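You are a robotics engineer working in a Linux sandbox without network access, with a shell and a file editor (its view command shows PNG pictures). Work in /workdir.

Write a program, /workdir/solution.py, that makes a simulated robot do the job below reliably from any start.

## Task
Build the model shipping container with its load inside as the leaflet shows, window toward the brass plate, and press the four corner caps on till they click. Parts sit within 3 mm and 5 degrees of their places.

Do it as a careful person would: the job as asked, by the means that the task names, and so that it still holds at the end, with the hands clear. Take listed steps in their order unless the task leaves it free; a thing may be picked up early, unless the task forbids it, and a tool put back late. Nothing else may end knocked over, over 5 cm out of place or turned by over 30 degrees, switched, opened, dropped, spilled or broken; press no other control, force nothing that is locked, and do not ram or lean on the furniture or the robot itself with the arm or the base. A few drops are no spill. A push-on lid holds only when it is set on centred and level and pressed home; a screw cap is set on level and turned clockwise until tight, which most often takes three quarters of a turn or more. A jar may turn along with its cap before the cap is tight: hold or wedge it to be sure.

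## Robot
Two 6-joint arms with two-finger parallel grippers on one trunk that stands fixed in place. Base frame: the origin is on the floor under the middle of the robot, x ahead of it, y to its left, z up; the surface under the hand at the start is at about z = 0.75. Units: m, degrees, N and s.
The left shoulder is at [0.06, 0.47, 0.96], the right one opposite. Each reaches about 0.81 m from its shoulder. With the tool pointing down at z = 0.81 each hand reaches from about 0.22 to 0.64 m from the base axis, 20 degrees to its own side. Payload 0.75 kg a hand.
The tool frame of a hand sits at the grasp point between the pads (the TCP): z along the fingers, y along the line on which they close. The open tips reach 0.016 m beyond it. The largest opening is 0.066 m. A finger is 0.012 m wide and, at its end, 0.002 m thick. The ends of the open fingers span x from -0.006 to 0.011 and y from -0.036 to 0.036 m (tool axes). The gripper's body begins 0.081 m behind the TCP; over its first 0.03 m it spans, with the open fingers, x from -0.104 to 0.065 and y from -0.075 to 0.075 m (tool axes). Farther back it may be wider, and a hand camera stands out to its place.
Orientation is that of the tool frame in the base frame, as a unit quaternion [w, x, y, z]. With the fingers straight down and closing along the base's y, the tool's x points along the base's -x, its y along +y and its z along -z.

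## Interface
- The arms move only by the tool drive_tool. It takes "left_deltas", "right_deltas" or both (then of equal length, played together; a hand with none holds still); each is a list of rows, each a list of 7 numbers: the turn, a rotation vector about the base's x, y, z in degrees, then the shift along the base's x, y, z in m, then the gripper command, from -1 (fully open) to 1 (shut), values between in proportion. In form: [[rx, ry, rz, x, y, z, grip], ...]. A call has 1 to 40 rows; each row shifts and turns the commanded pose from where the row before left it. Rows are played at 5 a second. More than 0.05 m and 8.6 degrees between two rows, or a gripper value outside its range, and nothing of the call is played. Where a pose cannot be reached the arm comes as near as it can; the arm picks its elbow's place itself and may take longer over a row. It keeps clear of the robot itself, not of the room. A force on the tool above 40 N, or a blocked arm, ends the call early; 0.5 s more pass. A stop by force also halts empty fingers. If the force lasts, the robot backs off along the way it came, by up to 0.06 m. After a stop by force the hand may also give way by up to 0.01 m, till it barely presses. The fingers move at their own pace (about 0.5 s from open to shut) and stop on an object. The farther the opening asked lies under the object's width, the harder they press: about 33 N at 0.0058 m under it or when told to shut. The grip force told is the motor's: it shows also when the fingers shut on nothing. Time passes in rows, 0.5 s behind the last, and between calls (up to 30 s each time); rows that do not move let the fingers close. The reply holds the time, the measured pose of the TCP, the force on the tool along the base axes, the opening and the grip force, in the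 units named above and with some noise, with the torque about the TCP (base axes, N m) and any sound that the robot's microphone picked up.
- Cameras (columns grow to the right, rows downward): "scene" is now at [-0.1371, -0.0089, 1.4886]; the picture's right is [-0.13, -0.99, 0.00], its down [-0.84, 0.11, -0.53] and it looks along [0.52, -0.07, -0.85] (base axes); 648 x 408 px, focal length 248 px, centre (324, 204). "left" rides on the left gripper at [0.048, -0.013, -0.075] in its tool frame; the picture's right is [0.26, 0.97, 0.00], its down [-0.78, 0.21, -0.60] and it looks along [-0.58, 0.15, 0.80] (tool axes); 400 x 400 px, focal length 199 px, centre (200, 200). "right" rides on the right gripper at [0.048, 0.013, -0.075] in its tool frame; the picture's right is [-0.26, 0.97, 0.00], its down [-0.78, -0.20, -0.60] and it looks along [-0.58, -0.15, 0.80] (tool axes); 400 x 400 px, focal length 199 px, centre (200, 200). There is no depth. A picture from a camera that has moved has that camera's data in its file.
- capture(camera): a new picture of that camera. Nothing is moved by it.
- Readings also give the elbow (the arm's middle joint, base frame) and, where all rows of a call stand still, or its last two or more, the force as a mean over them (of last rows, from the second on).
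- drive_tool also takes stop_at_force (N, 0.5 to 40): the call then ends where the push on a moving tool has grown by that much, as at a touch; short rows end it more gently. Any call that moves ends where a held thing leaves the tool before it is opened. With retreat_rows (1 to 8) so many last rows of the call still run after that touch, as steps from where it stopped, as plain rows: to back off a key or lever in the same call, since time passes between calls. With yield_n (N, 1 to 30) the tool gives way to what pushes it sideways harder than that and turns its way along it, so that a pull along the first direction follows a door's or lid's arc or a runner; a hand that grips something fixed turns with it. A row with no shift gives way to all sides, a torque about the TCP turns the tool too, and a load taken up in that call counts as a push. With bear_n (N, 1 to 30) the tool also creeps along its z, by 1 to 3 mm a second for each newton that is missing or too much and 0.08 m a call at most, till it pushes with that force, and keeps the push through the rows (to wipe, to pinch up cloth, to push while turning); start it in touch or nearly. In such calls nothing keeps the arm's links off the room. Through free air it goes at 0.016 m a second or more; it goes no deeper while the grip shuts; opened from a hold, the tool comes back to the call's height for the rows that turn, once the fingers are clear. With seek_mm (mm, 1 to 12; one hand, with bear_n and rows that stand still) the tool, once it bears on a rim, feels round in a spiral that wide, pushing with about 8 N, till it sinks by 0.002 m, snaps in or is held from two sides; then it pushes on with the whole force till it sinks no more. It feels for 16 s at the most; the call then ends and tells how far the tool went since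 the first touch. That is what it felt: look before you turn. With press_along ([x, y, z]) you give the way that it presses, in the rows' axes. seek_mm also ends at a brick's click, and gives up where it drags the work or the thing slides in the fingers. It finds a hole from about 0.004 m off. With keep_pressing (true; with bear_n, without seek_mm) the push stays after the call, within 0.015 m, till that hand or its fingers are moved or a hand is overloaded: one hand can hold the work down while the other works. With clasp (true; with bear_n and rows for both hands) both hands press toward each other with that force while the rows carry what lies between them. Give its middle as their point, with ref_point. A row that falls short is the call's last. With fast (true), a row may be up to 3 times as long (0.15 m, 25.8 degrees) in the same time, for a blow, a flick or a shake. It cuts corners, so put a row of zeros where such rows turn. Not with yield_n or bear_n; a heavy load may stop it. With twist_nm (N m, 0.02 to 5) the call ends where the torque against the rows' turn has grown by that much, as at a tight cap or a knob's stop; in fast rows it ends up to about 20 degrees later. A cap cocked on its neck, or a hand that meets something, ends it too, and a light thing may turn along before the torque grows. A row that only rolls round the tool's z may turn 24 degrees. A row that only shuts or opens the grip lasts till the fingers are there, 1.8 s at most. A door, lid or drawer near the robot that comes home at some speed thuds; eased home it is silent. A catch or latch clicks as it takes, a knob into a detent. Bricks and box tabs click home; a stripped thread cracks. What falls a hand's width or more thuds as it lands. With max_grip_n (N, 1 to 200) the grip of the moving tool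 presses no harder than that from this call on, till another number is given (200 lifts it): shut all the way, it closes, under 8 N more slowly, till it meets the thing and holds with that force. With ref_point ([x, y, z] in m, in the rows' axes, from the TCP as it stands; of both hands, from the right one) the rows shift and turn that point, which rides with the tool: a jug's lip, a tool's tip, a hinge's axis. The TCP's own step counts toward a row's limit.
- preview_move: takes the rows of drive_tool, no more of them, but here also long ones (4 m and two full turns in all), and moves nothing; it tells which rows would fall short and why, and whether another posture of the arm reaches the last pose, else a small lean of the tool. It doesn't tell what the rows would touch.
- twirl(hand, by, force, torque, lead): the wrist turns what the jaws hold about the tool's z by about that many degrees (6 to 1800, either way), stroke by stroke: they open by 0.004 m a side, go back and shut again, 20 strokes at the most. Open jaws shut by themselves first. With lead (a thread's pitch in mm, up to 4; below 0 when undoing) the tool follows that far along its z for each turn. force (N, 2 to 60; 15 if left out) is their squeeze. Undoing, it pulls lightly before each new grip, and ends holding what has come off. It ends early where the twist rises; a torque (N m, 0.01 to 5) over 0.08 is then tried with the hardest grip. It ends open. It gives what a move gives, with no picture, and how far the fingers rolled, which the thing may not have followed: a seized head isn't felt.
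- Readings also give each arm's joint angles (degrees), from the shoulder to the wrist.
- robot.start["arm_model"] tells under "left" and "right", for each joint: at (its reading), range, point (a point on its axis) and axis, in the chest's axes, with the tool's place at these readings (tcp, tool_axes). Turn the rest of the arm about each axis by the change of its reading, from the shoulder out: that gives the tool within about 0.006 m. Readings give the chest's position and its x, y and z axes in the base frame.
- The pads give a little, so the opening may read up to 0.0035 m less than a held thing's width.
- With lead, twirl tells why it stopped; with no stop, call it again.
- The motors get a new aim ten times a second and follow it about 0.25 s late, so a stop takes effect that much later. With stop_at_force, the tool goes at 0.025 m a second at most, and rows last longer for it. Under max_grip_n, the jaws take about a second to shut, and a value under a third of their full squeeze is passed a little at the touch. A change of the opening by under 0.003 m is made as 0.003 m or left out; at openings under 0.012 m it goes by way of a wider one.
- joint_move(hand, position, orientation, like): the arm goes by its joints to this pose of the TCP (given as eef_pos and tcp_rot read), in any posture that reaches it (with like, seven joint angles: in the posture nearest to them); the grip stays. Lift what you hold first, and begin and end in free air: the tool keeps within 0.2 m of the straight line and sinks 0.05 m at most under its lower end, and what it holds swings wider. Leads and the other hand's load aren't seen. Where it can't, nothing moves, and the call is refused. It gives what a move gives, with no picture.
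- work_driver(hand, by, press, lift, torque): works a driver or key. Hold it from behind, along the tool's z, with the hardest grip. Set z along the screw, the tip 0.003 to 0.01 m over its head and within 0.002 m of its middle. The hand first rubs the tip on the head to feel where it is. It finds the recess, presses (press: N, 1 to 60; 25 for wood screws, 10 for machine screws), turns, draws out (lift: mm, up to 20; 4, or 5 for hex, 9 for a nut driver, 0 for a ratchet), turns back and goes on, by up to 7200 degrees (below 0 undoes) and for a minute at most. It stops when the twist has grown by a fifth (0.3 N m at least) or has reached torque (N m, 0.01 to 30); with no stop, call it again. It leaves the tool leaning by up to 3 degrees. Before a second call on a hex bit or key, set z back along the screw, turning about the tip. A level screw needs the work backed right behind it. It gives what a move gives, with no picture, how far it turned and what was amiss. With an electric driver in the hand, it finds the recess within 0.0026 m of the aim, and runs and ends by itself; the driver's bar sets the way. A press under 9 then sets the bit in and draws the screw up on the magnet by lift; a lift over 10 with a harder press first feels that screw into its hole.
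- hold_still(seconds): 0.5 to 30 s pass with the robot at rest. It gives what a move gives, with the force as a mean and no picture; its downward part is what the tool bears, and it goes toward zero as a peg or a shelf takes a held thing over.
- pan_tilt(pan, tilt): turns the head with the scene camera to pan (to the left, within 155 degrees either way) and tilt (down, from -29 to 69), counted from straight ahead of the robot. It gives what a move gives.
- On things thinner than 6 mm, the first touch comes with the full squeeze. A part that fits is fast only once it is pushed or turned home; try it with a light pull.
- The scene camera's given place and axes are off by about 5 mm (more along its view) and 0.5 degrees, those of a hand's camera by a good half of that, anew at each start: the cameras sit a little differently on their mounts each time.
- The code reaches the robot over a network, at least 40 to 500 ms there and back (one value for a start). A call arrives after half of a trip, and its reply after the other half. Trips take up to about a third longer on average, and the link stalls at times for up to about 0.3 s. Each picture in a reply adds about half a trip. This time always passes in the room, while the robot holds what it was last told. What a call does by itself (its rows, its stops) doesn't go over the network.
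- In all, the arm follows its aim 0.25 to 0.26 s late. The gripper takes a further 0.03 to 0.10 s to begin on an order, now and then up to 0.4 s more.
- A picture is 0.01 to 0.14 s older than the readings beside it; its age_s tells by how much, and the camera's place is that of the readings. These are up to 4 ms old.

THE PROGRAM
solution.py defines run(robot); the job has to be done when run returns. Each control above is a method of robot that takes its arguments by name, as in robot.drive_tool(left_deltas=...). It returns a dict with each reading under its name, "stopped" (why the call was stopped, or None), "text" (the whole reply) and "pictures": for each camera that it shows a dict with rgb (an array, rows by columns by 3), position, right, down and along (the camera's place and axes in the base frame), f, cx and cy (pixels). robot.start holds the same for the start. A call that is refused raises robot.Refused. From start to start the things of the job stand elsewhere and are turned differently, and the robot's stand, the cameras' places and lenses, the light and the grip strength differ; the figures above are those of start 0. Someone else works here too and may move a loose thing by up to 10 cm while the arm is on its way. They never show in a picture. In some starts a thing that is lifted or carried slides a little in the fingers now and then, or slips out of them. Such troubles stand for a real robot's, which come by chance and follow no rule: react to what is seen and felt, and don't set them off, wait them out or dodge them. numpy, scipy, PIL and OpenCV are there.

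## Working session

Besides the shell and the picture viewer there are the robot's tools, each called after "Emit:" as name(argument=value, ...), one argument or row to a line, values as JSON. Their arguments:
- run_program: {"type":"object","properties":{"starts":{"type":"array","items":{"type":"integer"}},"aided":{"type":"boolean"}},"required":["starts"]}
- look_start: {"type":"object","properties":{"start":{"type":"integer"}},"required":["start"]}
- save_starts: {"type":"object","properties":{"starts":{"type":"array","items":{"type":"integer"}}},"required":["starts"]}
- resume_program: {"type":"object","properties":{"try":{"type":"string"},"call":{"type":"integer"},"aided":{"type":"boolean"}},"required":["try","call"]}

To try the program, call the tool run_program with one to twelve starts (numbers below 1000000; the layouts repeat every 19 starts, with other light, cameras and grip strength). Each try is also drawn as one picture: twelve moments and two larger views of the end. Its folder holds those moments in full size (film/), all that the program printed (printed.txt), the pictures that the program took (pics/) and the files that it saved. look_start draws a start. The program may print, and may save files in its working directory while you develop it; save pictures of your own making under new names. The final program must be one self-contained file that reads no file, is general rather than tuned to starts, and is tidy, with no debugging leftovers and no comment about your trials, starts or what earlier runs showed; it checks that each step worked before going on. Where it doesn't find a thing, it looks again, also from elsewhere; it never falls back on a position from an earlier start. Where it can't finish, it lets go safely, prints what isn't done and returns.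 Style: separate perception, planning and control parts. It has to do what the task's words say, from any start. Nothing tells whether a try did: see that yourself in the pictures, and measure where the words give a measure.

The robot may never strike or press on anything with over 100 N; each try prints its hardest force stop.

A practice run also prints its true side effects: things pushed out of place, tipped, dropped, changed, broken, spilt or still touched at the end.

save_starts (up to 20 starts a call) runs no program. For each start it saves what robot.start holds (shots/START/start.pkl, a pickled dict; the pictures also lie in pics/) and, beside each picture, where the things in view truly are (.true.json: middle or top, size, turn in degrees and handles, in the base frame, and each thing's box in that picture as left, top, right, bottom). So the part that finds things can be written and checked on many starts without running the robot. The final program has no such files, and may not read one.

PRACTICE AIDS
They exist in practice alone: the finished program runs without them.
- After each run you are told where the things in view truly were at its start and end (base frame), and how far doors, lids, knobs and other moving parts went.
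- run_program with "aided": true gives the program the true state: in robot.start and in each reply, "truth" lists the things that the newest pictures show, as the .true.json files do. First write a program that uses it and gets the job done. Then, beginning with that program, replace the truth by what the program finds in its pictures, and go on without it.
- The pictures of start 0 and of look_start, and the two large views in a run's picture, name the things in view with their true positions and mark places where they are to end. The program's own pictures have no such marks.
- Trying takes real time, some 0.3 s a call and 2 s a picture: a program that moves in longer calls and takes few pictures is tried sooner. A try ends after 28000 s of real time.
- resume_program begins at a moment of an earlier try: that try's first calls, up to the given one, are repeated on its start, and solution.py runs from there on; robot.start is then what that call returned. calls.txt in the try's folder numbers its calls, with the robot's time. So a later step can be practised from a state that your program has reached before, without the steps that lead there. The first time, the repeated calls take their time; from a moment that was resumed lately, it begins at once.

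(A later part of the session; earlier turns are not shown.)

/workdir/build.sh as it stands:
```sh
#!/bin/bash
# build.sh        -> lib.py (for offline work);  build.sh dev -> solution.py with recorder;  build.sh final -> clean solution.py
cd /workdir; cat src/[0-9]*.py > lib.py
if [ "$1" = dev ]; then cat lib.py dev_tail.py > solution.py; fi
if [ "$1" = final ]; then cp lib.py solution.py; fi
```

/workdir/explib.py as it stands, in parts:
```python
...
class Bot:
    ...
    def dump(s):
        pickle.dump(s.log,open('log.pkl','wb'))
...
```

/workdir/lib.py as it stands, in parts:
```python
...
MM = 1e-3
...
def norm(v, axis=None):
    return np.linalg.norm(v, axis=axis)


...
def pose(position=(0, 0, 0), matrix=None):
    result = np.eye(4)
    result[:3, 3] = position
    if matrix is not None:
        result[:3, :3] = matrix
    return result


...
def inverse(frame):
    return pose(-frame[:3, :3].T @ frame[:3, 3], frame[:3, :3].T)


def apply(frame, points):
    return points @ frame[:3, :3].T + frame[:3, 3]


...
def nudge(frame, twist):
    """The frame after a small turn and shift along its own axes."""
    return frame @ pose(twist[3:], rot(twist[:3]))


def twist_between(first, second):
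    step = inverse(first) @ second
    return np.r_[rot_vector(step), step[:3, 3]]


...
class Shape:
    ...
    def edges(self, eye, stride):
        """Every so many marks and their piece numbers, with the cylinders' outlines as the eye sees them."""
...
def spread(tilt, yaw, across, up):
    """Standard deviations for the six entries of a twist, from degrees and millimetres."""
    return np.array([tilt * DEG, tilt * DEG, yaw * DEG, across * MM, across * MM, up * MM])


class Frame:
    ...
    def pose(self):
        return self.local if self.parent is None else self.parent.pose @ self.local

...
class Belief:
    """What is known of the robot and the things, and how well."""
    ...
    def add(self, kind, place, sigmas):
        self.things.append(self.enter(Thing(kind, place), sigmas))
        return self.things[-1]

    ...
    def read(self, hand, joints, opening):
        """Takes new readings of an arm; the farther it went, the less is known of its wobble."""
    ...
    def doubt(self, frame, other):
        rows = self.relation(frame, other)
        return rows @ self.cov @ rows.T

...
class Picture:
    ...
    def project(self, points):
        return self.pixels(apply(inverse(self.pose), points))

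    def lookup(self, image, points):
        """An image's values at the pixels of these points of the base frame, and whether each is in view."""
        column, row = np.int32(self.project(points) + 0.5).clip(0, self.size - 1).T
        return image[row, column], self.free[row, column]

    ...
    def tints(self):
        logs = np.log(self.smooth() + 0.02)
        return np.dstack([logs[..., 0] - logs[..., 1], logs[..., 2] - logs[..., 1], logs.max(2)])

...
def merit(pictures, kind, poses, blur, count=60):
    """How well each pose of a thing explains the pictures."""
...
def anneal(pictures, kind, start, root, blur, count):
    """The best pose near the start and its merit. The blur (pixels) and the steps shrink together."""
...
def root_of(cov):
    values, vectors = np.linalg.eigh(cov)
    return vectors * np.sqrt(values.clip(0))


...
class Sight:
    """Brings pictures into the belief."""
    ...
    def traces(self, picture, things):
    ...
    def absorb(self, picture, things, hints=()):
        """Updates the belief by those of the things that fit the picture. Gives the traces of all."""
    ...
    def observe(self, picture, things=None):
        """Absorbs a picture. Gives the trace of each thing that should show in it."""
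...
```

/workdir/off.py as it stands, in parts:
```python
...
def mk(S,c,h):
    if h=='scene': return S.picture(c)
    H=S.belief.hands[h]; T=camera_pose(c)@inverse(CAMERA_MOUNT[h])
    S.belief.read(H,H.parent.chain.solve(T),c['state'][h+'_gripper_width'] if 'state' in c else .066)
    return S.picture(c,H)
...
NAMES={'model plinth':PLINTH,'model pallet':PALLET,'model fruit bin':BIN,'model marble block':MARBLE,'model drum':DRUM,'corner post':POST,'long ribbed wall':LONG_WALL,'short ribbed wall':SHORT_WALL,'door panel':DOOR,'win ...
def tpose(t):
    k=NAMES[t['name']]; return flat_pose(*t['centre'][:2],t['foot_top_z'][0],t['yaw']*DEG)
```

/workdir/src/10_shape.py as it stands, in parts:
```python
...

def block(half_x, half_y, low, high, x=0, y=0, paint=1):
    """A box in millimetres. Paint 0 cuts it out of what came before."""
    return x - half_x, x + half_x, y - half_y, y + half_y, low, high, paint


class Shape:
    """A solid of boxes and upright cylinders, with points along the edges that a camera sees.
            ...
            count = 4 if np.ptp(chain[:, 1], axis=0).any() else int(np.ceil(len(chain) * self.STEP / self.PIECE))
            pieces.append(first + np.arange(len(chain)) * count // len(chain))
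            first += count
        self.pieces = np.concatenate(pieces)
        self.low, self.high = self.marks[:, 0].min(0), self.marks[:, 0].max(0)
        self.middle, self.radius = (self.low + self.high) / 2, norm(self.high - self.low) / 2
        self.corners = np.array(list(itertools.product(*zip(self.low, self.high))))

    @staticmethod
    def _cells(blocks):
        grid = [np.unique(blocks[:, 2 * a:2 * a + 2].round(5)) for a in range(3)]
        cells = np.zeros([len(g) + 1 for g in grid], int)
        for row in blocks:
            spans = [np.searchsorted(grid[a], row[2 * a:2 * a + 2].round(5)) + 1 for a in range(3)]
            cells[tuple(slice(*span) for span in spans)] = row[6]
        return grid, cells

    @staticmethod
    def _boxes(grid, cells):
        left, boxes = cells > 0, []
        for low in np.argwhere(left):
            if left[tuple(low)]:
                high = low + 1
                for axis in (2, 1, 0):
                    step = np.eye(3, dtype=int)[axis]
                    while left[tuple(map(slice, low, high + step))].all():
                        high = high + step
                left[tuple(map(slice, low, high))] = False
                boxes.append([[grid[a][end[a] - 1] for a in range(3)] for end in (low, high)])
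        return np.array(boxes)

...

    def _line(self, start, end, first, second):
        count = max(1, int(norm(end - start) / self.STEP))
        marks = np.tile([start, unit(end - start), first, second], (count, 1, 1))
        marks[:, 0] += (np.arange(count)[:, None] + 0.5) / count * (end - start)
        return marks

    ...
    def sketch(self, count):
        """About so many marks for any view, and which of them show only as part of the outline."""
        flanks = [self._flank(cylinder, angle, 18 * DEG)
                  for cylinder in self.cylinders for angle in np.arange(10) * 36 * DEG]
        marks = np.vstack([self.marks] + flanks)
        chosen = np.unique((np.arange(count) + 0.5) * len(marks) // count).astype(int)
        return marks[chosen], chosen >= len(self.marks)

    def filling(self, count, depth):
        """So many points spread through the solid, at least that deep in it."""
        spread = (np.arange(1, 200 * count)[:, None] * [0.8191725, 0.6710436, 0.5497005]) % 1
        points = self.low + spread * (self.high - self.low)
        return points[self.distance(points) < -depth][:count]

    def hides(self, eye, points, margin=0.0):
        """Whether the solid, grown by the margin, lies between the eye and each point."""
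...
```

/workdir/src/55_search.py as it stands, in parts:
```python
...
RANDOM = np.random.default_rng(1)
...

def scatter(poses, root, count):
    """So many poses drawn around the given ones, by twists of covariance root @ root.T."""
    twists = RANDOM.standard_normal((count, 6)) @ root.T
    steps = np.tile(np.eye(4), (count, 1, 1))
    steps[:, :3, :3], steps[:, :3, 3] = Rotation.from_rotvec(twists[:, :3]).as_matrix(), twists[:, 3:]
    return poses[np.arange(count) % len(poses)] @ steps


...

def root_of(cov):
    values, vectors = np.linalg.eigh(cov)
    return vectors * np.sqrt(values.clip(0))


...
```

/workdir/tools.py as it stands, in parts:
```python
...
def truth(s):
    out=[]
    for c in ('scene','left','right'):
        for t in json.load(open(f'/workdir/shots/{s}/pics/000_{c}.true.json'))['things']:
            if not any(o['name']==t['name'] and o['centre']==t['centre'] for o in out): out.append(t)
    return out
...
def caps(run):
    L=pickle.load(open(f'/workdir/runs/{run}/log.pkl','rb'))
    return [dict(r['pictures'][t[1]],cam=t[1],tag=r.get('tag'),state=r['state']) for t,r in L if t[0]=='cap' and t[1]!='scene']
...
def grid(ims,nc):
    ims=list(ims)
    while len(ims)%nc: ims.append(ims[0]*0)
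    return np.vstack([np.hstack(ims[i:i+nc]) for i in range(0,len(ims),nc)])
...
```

View /workdir/tmp/a.png

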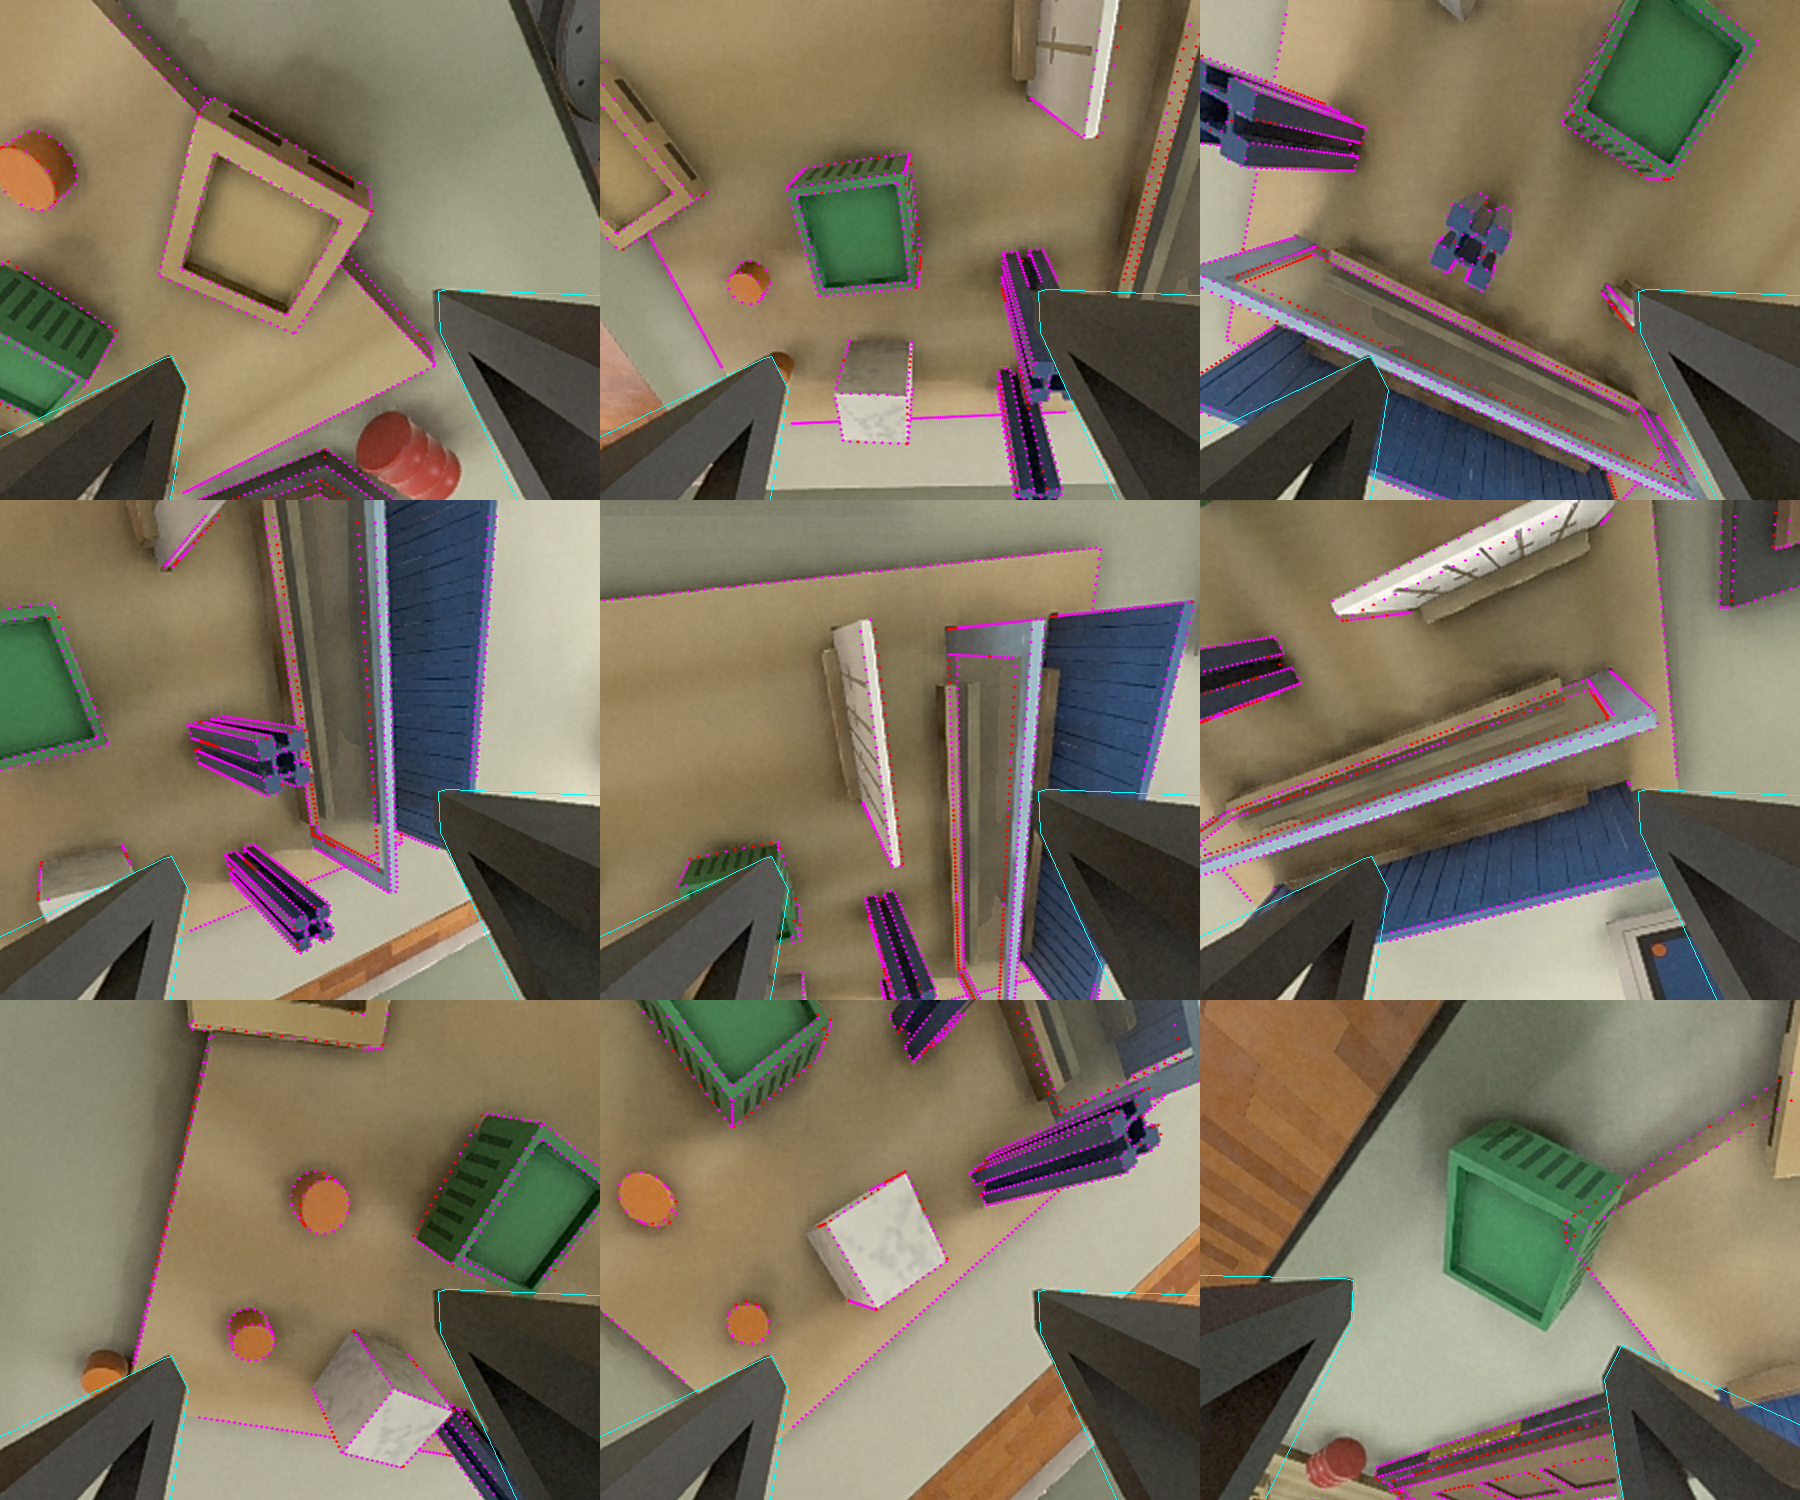

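```bash
cd /workdir && python - <<'E'
s=open('src/10_shape.py').read()
s=s.replace('''def block(half_x, half_y, low, high, x=0, y=0, paint=1):
    """A box in millimetres. Paint 0 cuts it out of what came before."""
    return x - half_x, x + half_x, y - half_y, y + half_y, low, high, paint
''','''def block(half_x, half_y, low, high, x=0, y=0):
    """A box in millimetres."""
    return x - half_x, x + half_x, y - half_y, y + half_y, low, high, 1


def hollow(*measures):
    """A box that is cut out of what came before."""
    return block(*measures)[:6] + (0,)
''')
a=s.index('    @staticmethod\n    def _creases'); b=s.index('    def _line(')
s=s[:a]+'''    @staticmethod
    def _creases(grid, cells):
        """The ends of each outer edge, and the normals of its two faces."""
        for a, b, c in ((0, 1, 2), (1, 2, 0), (2, 0, 1)):
            view = cells.transpose(b, c, a)
            outward = [(np.eye(3)[b] * u, np.eye(3)[c] * v) for u in (1, -1) for v in (1, -1)]
            for i, j in np.ndindex(len(grid[b]), len(grid[c])):
                around = view[i:i + 2, j:j + 2].reshape(4, -1)
                steps = np.diff((around.sum(0) == 1).astype(int))
                for start, end in zip(np.flatnonzero(steps > 0), np.flatnonzero(steps < 0)):
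                    ends = np.zeros((2, 3))
                    ends[:, a], ends[:, b], ends[:, c] = grid[a][[start, end]], grid[b][i], grid[c][j]
                    yield (*(ends * MM), *outward[around[:, start + 1].argmax()])

'''+s[b:]
open('src/10_shape.py','w').write(s)
E
cat > src/20_kit.py <<'E'


# ======================================================================================
# Geometry: the kit. Each origin is the middle of the thing's underside.
# ======================================================================================

TABLE = 0.75
BOARD_TOP = TABLE + 12 * MM
RACK_FLOOR = TABLE + 4 * MM
RODS = [(x, y) for x in (-113, 113) for y in (-43, 43)]
ROD_TOP = 122 * MM


class Kind:
    """One sort of thing: its shape and colour, and in how many turns about its axis it looks alike.

    Round things have no folds. The cue is a colour and a height on the axis where it shows.
    """

    def __init__(self, name, colour, folds, shape, cue=None):
        self.name, self.colour, self.folds, self.shape = name, colour, folds, shape
        self.height = shape.high[2]
        self.cue = cue or (colour, self.height / 2)
        self.sketches = {count: shape.sketch(count) for count in (60, 200)}
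        self.filling = shape.filling(24, 1 * MM)


PLINTH = Kind("plinth", "plinth", 2, Shape(
    [block(134.6, 65.5, 0.5, 12.7), block(121.9, 51.9, 12.7, 22.7)]
    + [hollow(25.8, 25.8, 17.7, 22.7, x, 0) for x in (-64, 0, 64)]
    + [block(2.85, 2.85, 22.7, 107.4, x, y) for x, y in RODS],
    [(x, y, 2.8, 107.4, 121.5) for x, y in RODS]), cue=("plinth", 18 * MM))
BOARD = Kind("board", "wood", 2, Shape([block(150, 130, 0, 12)]))
PALLET = Kind("pallet", "wood", 4, Shape([block(24.9, 24.9, 0, 16), hollow(18.85, 18.85, 11, 16)]))
BIN = Kind("bin", "green", 4, Shape(
    [block(18, 18, 0, 4.5), block(21.8, 21.8, 4.5, 33), hollow(18.85, 18.85, 29, 33)]))
MARBLE = Kind("marble block", "white", 4, Shape([block(17.8, 17.8, 0, 46)]))
DRUM = Kind("drum", "red", 0, Shape(cylinders=[(0, 0, 17.6, 0, 48)]))
POST = Kind("post", "blue", 4, Shape(
    [block(8.85, 8.85, 0, 85), hollow(3.4, 3.4, 0, 85)]
    + [hollow(2.6, 2.25, 0, 85, 0, y) for y in (-6.75, 6.75)]
    + [hollow(2.25, 2.6, 0, 85, x, 0) for x in (-6.75, 6.75)]))
SHORT_WALL = Kind("short wall", "blue", 2, Shape([block(37.4, 1.9, 0, 84)]))
LONG_WALL = Kind("long wall", "blue", 2, Shape([block(107.4, 1.9, 0, 84)]))
DOOR = Kind("door", "white", 2, Shape([block(37.4, 1.9, 0, 84)]))
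WINDOW = Kind("window", "sky", 2, Shape([block(107.4, 1.9, 0, 84), hollow(98.4, 1.9, 9, 75)]), cue=("sky", 80 * MM))
ROOF = Kind("roof", "blue", 2, Shape(
    [block(122, 52, 0, 4), block(30, 10, 4, 22)], holes=[(x, y, 3.4, 4) for x, y in RODS]), cue=("yellow", 14 * MM))
CAP = Kind("cap", "orange", 0, Shape(cylinders=[(0, 0, 8.35, 0, 13.5)]))
WALLS = (SHORT_WALL, LONG_WALL, DOOR, WINDOW)
E
./build.sh
cat > b3.py <<'E'
from off import *
import sys,collections
def boot(s,run=None):
    B=Belief(); S=Sight(B); run=run or f'009_start{s}'
    T=truth(s); t=[t for t in T if 'plinth' in t['name']][0]
    pl=B.add(PLINTH,tpose(t),spread(.03,1,3,.3))
    pics=[mk(S,c,c['cam']) for c in caps(run)]
    def size(p):
        H=p.hand; B.read(H,p.joints,p.opening); tr=S.traces(p,[pl]); return len(tr[0].points) if tr else 0
    order=sorted(pics,key=size,reverse=True)
    fits=[]
    for p in order:
        r=S.observe(p); fits.append(r[pl].fit if r else 0)
    for p in pics: B.read(p.hand,p.joints,p.opening); p.pose=p.camera.pose
    return B,S,pics,T,fits
if __name__=='__main__':
  acc=collections.defaultdict(list)
  for s in range(12):
    B,S,pics,T,fits=boot(s); print(s,np.array(fits),[np.median(v,0) for v in S.whites.values()])
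    for t in T:
        if 'plinth' not in t['name'] and t['tilt']==0: B.add(NAMES[t['name']],tpose(t),spread(.1,1,1,.1))
    for p in pics:
        ti=p.tints()-p.white; eye=p.pose[:3,3]
        for th in B.things:
            if norm(th.middle-eye)>.42: continue
            P=apply(th.pose,th.kind.filling); v,ok=p.lookup(ti,P); ok=ok>0
            for o in B.things:
                if o is not th: ok&=~o.shape.hides(apply(inverse(o.pose),eye),apply(inverse(o.pose),P),.002)
            acc[th.kind.name].append(v[ok])
  for k,v in acc.items():
    v=np.vstack(v); print('%12s'%k,len(v),*[np.percentile(v[:,i],[5,25,50,75,95]) for i in range(3)])
  pickle.dump({k:np.vstack(v) for k,v in acc.items()},open('tmp/col.pkl','wb'))
E
time python b3.py
```

```text
0 [0.93 0.67 0.85 0.88 0.86 0.45 0.89 0.9  0.62 0.77 0.74 0.75 0.67 0.88 0.89 0.63 0.92 0.78 0.   0.  ] [array([-0.01, -0.21, -0.51], dtype=float32), array([-0.05, -0.19, -0.55], dtype=float32)]
1 [0.85 0.9  0.87 0.91 0.95 0.89 0.85 0.88 0.82 0.9  0.89 0.93 0.77 0.84 0.91 0.92 0.69 0.   0.   0.83] [array([-0.  , -0.22, -0.56], dtype=float32), array([ 0.02, -0.23, -0.53], dtype=float32)]
2 [0.93 0.8  0.86 0.93 0.71 0.94 0.96 0.95 0.66 0.6  0.46 0.84 0.9  0.87 0.84 0.78 0.97 1.   0.81 0.  ] [array([-0.03, -0.22, -0.59], dtype=float32), array([ 0.01, -0.23, -0.45], dtype=float32)]
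3 [0.89 0.94 0.94 0.9  0.85 0.89 0.9  0.9  0.99 0.95 0.79 0.94 0.88 0.86 0.62 0.89 0.   0.   0.   0.  ] [array([ 0.03, -0.24, -0.48], dtype=float32), array([-0.06, -0.19, -0.61], dtype=float32)]
4 [0.94 0.77 0.94 0.94 0.9  0.81 0.91 0.93 0.93 0.84 0.94 0.93 0.77 0.89 0.93 0.82 0.85 0.   0.   0.  ] [array([-0.01, -0.2 , -0.53], dtype=float32), array([-0.04, -0.19, -0.7 ], dtype=float32)]
5 [0.53 0.6  0.41 0.51 0.29 0.8  0.44 0.44 0.41 0.86 0.33 0.35 0.8  0.86 0.87 0.46 0.   0.   0.   0.  ] [array([-0.01, -0.22, -0.58], dtype=float32), array([-0.05, -0.19, -0.57], dtype=float32)]
6 [0.92 0.96 0.98 0.89 0.85 0.95 0.95 0.88 0.91 0.76 0.91 0.87 0.93 0.36 0.81 0.86 0.   0.   0.58 0.  ] [array([-0.01, -0.22, -0.58], dtype=float32), array([ 0.04, -0.24, -0.51], dtype=float32)]
7 [0.94 0.92 0.95 0.95 0.93 0.93 0.94 0.9  0.93 0.89 0.46 0.88 0.97 0.89 0.84 0.72 0.74 0.96 1.   0.  ] [array([-0.04, -0.21, -0.53], dtype=float32), array([-0.03, -0.18, -0.52], dtype=float32)]
8 [0.72 0.75 0.76 0.94 0.96 0.64 0.68 0.43 0.46 0.54 0.64 0.5  0.4  0.52 0.14 0.57 0.38 0.35 0.   0.  ] [array([-0.01, -0.22, -0.51], dtype=float32), array([-0.02, -0.2 , -0.49], dtype=float32)]
9 [0.95 0.84 0.94 0.99 0.87 0.84 0.97 0.96 0.84 0.92 0.95 0.95 0.88 0.91 0.82 1.   0.   0.   0.   0.  ] [array([-0.02, -0.21, -0.36], dtype=float32), array([-0.04, -0.21, -0.55], dtype=float32)]
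10 [0.91 0.68 0.84 0.92 0.9  0.93 0.91 0.95 0.77 0.28 0.79 0.6  0.89 0.79 0.56 0.66 0.78 0.82 0.   0.  ] [array([-0.02, -0.19, -0.6 ], dtype=float32), array([ 0.01, -0.2 , -0.63], dtype=float32)]
11 [0.61 0.94 0.92 0.95 0.58 0.37 0.88 0.83 0.32 0.   0.3  0.6  0.24 0.35 0.49 0.45 0.43 0.4  0.44 0.  ] [array([-0.01, -0.21, -0.54], dtype=float32), array([-0.03, -0.17, -0.39], dtype=float32)]
      pallet 4636 [0.15 0.18 0.2  0.22 0.26] [-0.42 -0.32 -0.29 -0.26 -0.21] [-0.66 -0.27 -0.12  0.    0.15]
         bin 2892 [-0.9  -0.83 -0.77 -0.67 -0.08] [-0.52 -0.42 -0.39 -0.36 -0.22] [-1.   -0.64 -0.49 -0.37 -0.23]
        post 5257 [-0.38 -0.23 -0.1   0.02  0.15] [-0.08  0.27  0.45  0.56  0.7 ] [-1.62 -1.15 -0.8  -0.49 -0.12]
  short wall 2788 [-0.43 -0.33 -0.18  0.02  0.22] [-0.16  0.26  0.5   0.59  0.65] [-0.9  -0.64 -0.48 -0.35 -0.16]
      plinth 2418 [-0.03  0.2   0.23  0.25  0.27] [-0.17 -0.15 -0.13 -0.08  0.11] [-1.25 -0.65 -0.45 -0.36 -0.27]
        drum 984 [0.67 0.99 1.1  1.18 1.27] [-0.25 -0.14 -0.02  0.02  0.06] [-0.53 -0.2  -0.05  0.03  0.14]
marble block 981 [-0.01 -0.    0.    0.03  0.1 ] [-0.07  0.07  0.11  0.12  0.14] [-0.57 -0.07  0.17  0.24  0.32]
   long wall 689 [-0.51 -0.42 -0.25 -0.06  0.11] [0.03 0.34 0.53 0.62 0.68] [-1.18 -0.94 -0.78 -0.64 -0.16]
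        door 1796 [-0.    0.07  0.1   0.12  0.22] [-0.22 -0.02  0.01  0.05  0.14] [-0.73 -0.39 -0.19 -0.05  0.28]
      window 981 [-0.23 -0.17 -0.08  0.1   0.25] [-0.31 -0.07  0.16  0.27  0.31] [-1.1  -0.73 -0.42 -0.1   0.26]
real	0m15.257s
user	0m14.822s
sys	0m0.332s
```

```bash
cd /workdir && cat > b4.py <<'E'
from off import *
for s in (5,8,11,0,2):
    out=[]
    for rep in range(6):
        B=Belief(); S=Sight(B); run=f'009_start{s}'
        t=[t for t in truth(s) if 'plinth' in t['name']][0]
        pl=B.add(PLINTH,tpose(t),spread(.03,1,3,.3))
        pics=[mk(S,c,c['cam']) for c in caps(run)]
        def size(p):
            H=p.hand; B.read(H,p.joints,p.opening); tr=S.traces(p,[pl]); return len(tr[0].points) if tr else 0
        p=max(pics,key=size); size(p)
        root=root_of(B.doubt(pl,p.camera)); t0=time.time()
        place,m=anneal([p],PLINTH,pl.pose,1.2*root,10,500); t1=time.time()-t0
        tw=twist_between(pl.pose,place)
        tr=S.absorb(p,[pl],[(pl,tw)])[0]
        print(s,round(m,2),tw/spread(1,1,1,1),round(tr.fit,2),np.array([merit([p],PLINTH,pl.pose[None],b,c)[0] for b,c in ((6,60),(4,60),(2.5,60),(1.6,200),(1,200))]),round(t1,3))
E
python b4.py
```

```text
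5 0.51 [ 0.09 -0.08  2.48  9.93  2.68 18.15] 0.52 [0.63 0.53 0.43 0.54 0.49] 0.061
5 0.5 [-0.07 -1.55  2.76 10.53  2.02 16.25] 0.57 [0.61 0.53 0.46 0.52 0.48] 0.055
5 0.5 [ 0.95  0.06  3.28  5.    4.5  25.75] 0.48 [0.62 0.51 0.42 0.52 0.48] 0.054
5 0.54 [-1.93 -3.53  3.89 19.17 -2.45  3.12] 0.67 [0.58 0.48 0.4  0.52 0.51] 0.055
5 0.58 [-0.59 -0.82  4.13 10.95 -2.52  3.28] 0.98 [0.57 0.5  0.48 0.61 0.62] 0.056
5 0.51 [-0.04 -0.38  2.55  9.71  2.41 17.95] 0.51 [0.63 0.53 0.44 0.54 0.49] 0.062
8 0.56 [ -1.88   0.25  -4.8    1.88 -11.63  11.4 ] 0.68 [1.05 0.91 0.76 0.63 0.56] 0.056
8 0.58 [ -3.67  -1.4   -5.65   1.98 -13.03  13.85] 0.64 [1.06 0.93 0.78 0.63 0.54] 0.049
8 0.56 [ -1.47   0.58  -4.66   1.34 -11.38   8.87] 0.7 [1.05 0.91 0.76 0.61 0.54] 0.048
8 0.56 [ -1.3    0.62  -4.76   1.66 -10.75   8.7 ] 0.74 [1.04 0.9  0.75 0.62 0.56] 0.044
8 0.55 [ -0.84   0.42  -4.78   2.19 -12.39  11.87] 0.69 [1.06 0.91 0.74 0.58 0.51] 0.049
8 0.55 [ -0.97  -1.11  -5.3    2.86 -13.39  13.15] 0.66 [1.08 0.93 0.76 0.61 0.55] 0.055
11 0.54 [-0.43  1.09  1.77 -6.57 11.1  10.08] 0.6 [0.88 0.74 0.61 0.59 0.52] 0.052
11 0.54 [-0.59  0.61  2.07 -5.88 10.65  8.86] 0.66 [0.86 0.72 0.58 0.59 0.52] 0.057
11 0.55 [-0.35 -0.77  2.33 -5.81 10.85  7.  ] 0.69 [0.87 0.73 0.59 0.59 0.54] 0.059
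11 0.55 [-0.37  0.22  1.75 -6.28 11.37  8.61] 0.62 [0.88 0.75 0.61 0.59 0.53] 0.055
11 0.54 [-1.98  0.42  2.1  -6.23  8.76 10.98] 0.65 [0.86 0.72 0.58 0.59 0.52] 0.056
11 0.55 [-1.56 -0.17  2.56 -6.09 10.56  7.52] 0.64 [0.89 0.76 0.62 0.59 0.53] 0.045
0 0.58 [2.3  0.34 1.44 1.28 0.1  3.23] 0.93 [0.88 0.76 0.66 0.65 0.61] 0.048
0 0.6 [-0.03  0.15  0.59  0.93 -2.39  5.17] 0.93 [0.88 0.76 0.67 0.65 0.61] 0.049
0 0.6 [2.21 0.23 0.85 2.09 2.32 2.07] 0.93 [0.88 0.76 0.67 0.65 0.61] 0.057
0 0.59 [ -0.23   0.73   0.72   3.39 -29.34  27.37] 0.64 [0.98 0.85 0.72 0.62 0.57] 0.057
0 0.56 [ -2.27  -1.08  -0.6    4.76 -33.56  31.49] 0.57 [1.01 0.87 0.74 0.58 0.52] 0.055
0 0.61 [1.15 0.41 0.82 2.03 0.97 2.73] 0.93 [0.88 0.76 0.67 0.65 0.61] 0.069
2 0.55 [  0.17  -0.58  -2.65  -0.68 -12.33   9.35] 0.86 [0.77 0.68 0.59 0.62 0.58] 0.052
2 0.57 [ -1.99  -1.95  -1.73   1.93 -14.21   5.46] 0.93 [0.78 0.68 0.58 0.61 0.58] 0.053
2 0.57 [ -2.09  -2.94  -1.28   2.81 -15.11   3.3 ] 0.92 [0.78 0.68 0.58 0.61 0.57] 0.048
2 0.55 [ -0.93  -2.84  -2.11   2.88 -13.54   8.01] 0.89 [0.77 0.67 0.58 0.62 0.58] 0.056
2 0.59 [ -1.3   -2.74  -1.86   3.08 -15.89   2.07] 0.93 [0.78 0.68 0.58 0.62 0.58] 0.051
2 0.6 [ -1.66  -2.61  -2.1    2.83 -15.86   2.5 ] 0.93 [0.78 0.68 0.58 0.62 0.58] 0.048
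```

```bash
cd /workdir && python - <<'E'
s=open('src/55_search.py').read()
a=s.index('def scatter('); b=s.index('def root_of(')
s=s[:a]+'''def nudged(start, twists):
    steps = np.tile(np.eye(4), (len(twists), 1, 1))
    steps[:, :3, :3], steps[:, :3, 3] = Rotation.from_rotvec(twists[:, :3]).as_matrix(), twists[:, 3:]
    return start @ steps


def anneal(pictures, kind, start, root, blur, count):
    """The best pose near the start and its merit; root @ root.T is the covariance of the twist to it.

    The steps are measured in pixels and shrink together with the blur of the edges.
    """
    points = kind.sketches[60][0][:, 0]
    probes = nudged(start, np.vstack([np.zeros(6), 0.01 * root.T]))
    moves = []
    for picture in pictures:
        pixels = np.array([picture.project(apply(probe, points)) for probe in probes])
        shown = picture.lookup(picture.free, apply(start, points))[1] > 0
        moves.append((pixels[1:, shown] - pixels[0, shown]).reshape(6, -1) / 0.01)
    moves = np.hstack(moves)
    squares, directions = np.linalg.eigh(moves @ moves.T / max(moves.shape[1], 1))
    best, steps = np.zeros((1, 6)), np.eye(6)
    levels = [level for level in (6, 4, 2.5) if level <= blur] + [1.6, 1.6, 1, 1, 1]
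    for number, level in enumerate(levels):
        noise = RANDOM.standard_normal((count * (1 if number else 3), 6)) @ steps.T
        tries = np.vstack([best, best[np.arange(len(noise)) % len(best)] + noise])
        merits = merit(pictures, kind, nudged(start, tries @ root.T), level, 60 if level > 3 else 200)
        order = np.argsort(0.003 * (tries ** 2).sum(1) - merits)
        best, left = tries[order[:max(3, count // (10 + 3 * number))]], len(levels) - number
        steps = directions / np.sqrt(4 + squares.clip(0) / (level * min(0.5, 0.1 * left)) ** 2)
    return nudge(start, root @ best[0]), merits[order[0]]


'''+s[b:]
open('src/55_search.py','w').write(s)
E
./build.sh; python b4.py
```

```text
5 0.62 [-2.53 -2.03  3.85 11.04 -3.42  0.9 ] 0.98 [0.57 0.5  0.47 0.61 0.62] 0.064
5 0.62 [-2.63 -1.84  3.86 11.43 -3.63  0.47] 0.98 [0.57 0.5  0.47 0.61 0.62] 0.059
5 0.6 [-2.87 -2.15  3.27 11.48 -3.32  0.31] 0.98 [0.57 0.5  0.47 0.61 0.62] 0.053
5 0.61 [-2.38 -1.78  3.97 11.36 -3.55  0.96] 0.98 [0.56 0.5  0.47 0.61 0.62] 0.053
5 0.6 [-1.91 -0.32  4.07 10.83 -3.06  2.16] 0.98 [0.57 0.5  0.48 0.6  0.61] 0.054
5 0.61 [-2.08 -1.73  3.88 11.08 -3.34  0.29] 0.98 [0.56 0.5  0.47 0.61 0.62] 0.054
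8 0.61 [ 0.7   0.55 -4.18  1.75 -4.81 -1.71] 0.97 [0.99 0.85 0.73 0.62 0.61] 0.056
8 0.62 [ 1.48  1.24 -3.95  1.17 -4.46 -2.74] 0.98 [1.   0.85 0.73 0.62 0.61] 0.056
8 0.62 [ 1.61  1.22 -3.79  1.02 -4.25 -2.88] 0.99 [1.   0.85 0.73 0.62 0.61] 0.055
8 0.61 [ 0.89  0.41 -4.15  1.56 -3.9  -3.22] 0.97 [1.   0.85 0.73 0.62 0.61] 0.052
8 0.61 [ 0.63  0.09 -3.92  2.41 -4.87 -1.48] 0.97 [1.   0.85 0.73 0.62 0.61] 0.052
8 0.61 [ 0.42  0.39 -4.1   1.95 -4.58 -2.82] 0.97 [0.99 0.85 0.73 0.62 0.61] 0.063
11 0.61 [ 0.97 -0.78  2.89  0.46 11.85  2.39] 0.96 [0.75 0.62 0.54 0.63 0.61] 0.062
11 0.62 [ 1.28 -0.72  3.1   0.64 11.96  1.88] 0.96 [0.75 0.62 0.54 0.63 0.61] 0.058
11 0.61 [ 0.77 -0.54  3.04  0.16 11.59  2.1 ] 0.96 [0.75 0.62 0.54 0.63 0.61] 0.055
11 0.62 [ 1.11 -0.58  3.02 -0.02 12.02  2.83] 0.96 [0.75 0.62 0.54 0.63 0.61] 0.056
11 0.61 [ 0.77 -0.43  2.71  0.44 11.48  2.12] 0.95 [0.75 0.62 0.54 0.62 0.6 ] 0.059
11 0.61 [ 1.67 -0.46  2.99  0.01 12.    1.63] 0.96 [0.76 0.62 0.54 0.63 0.61] 0.057
0 0.61 [ 0.87  0.25 -0.13  1.59  0.95  2.71] 0.93 [0.88 0.76 0.67 0.65 0.61] 0.049
0 0.61 [ 0.5   0.17 -0.19  1.42  0.72  2.95] 0.93 [0.88 0.76 0.67 0.65 0.61] 0.059
0 0.61 [0.97 0.27 0.4  1.93 2.4  2.37] 0.93 [0.88 0.76 0.66 0.65 0.61] 0.053
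0 0.61 [ 0.23 -0.68 -0.7   2.9   1.24  2.53] 0.93 [0.88 0.76 0.67 0.65 0.61] 0.054
0 0.62 [ 1.39 -0.42 -0.65  2.62  2.47  1.51] 0.93 [0.88 0.76 0.66 0.65 0.61] 0.052
0 0.61 [0.62 0.08 0.5  2.23 0.61 2.8 ] 0.93 [0.88 0.76 0.66 0.65 0.61] 0.056
2 0.6 [ -0.45  -2.06  -1.86   2.81 -14.97   2.79] 0.93 [0.78 0.68 0.58 0.62 0.58] 0.057
2 0.6 [ -1.35  -2.16  -2.17   3.49 -16.34   1.63] 0.93 [0.78 0.68 0.59 0.62 0.58] 0.058
2 0.6 [ -1.21  -2.19  -2.04   3.42 -16.36   1.45] 0.93 [0.78 0.68 0.59 0.61 0.58] 0.055
2 0.59 [ -1.07  -2.42  -1.97   4.14 -16.65   0.95] 0.93 [0.78 0.68 0.59 0.62 0.58] 0.05
2 0.59 [ -0.91  -1.59  -2.2    1.65 -15.18   3.51] 0.92 [0.78 0.68 0.58 0.62 0.58] 0.05
2 0.6 [ -0.86  -2.21  -2.12   3.01 -15.65   2.5 ] 0.93 [0.78 0.68 0.58 0.62 0.58] 0.056
```

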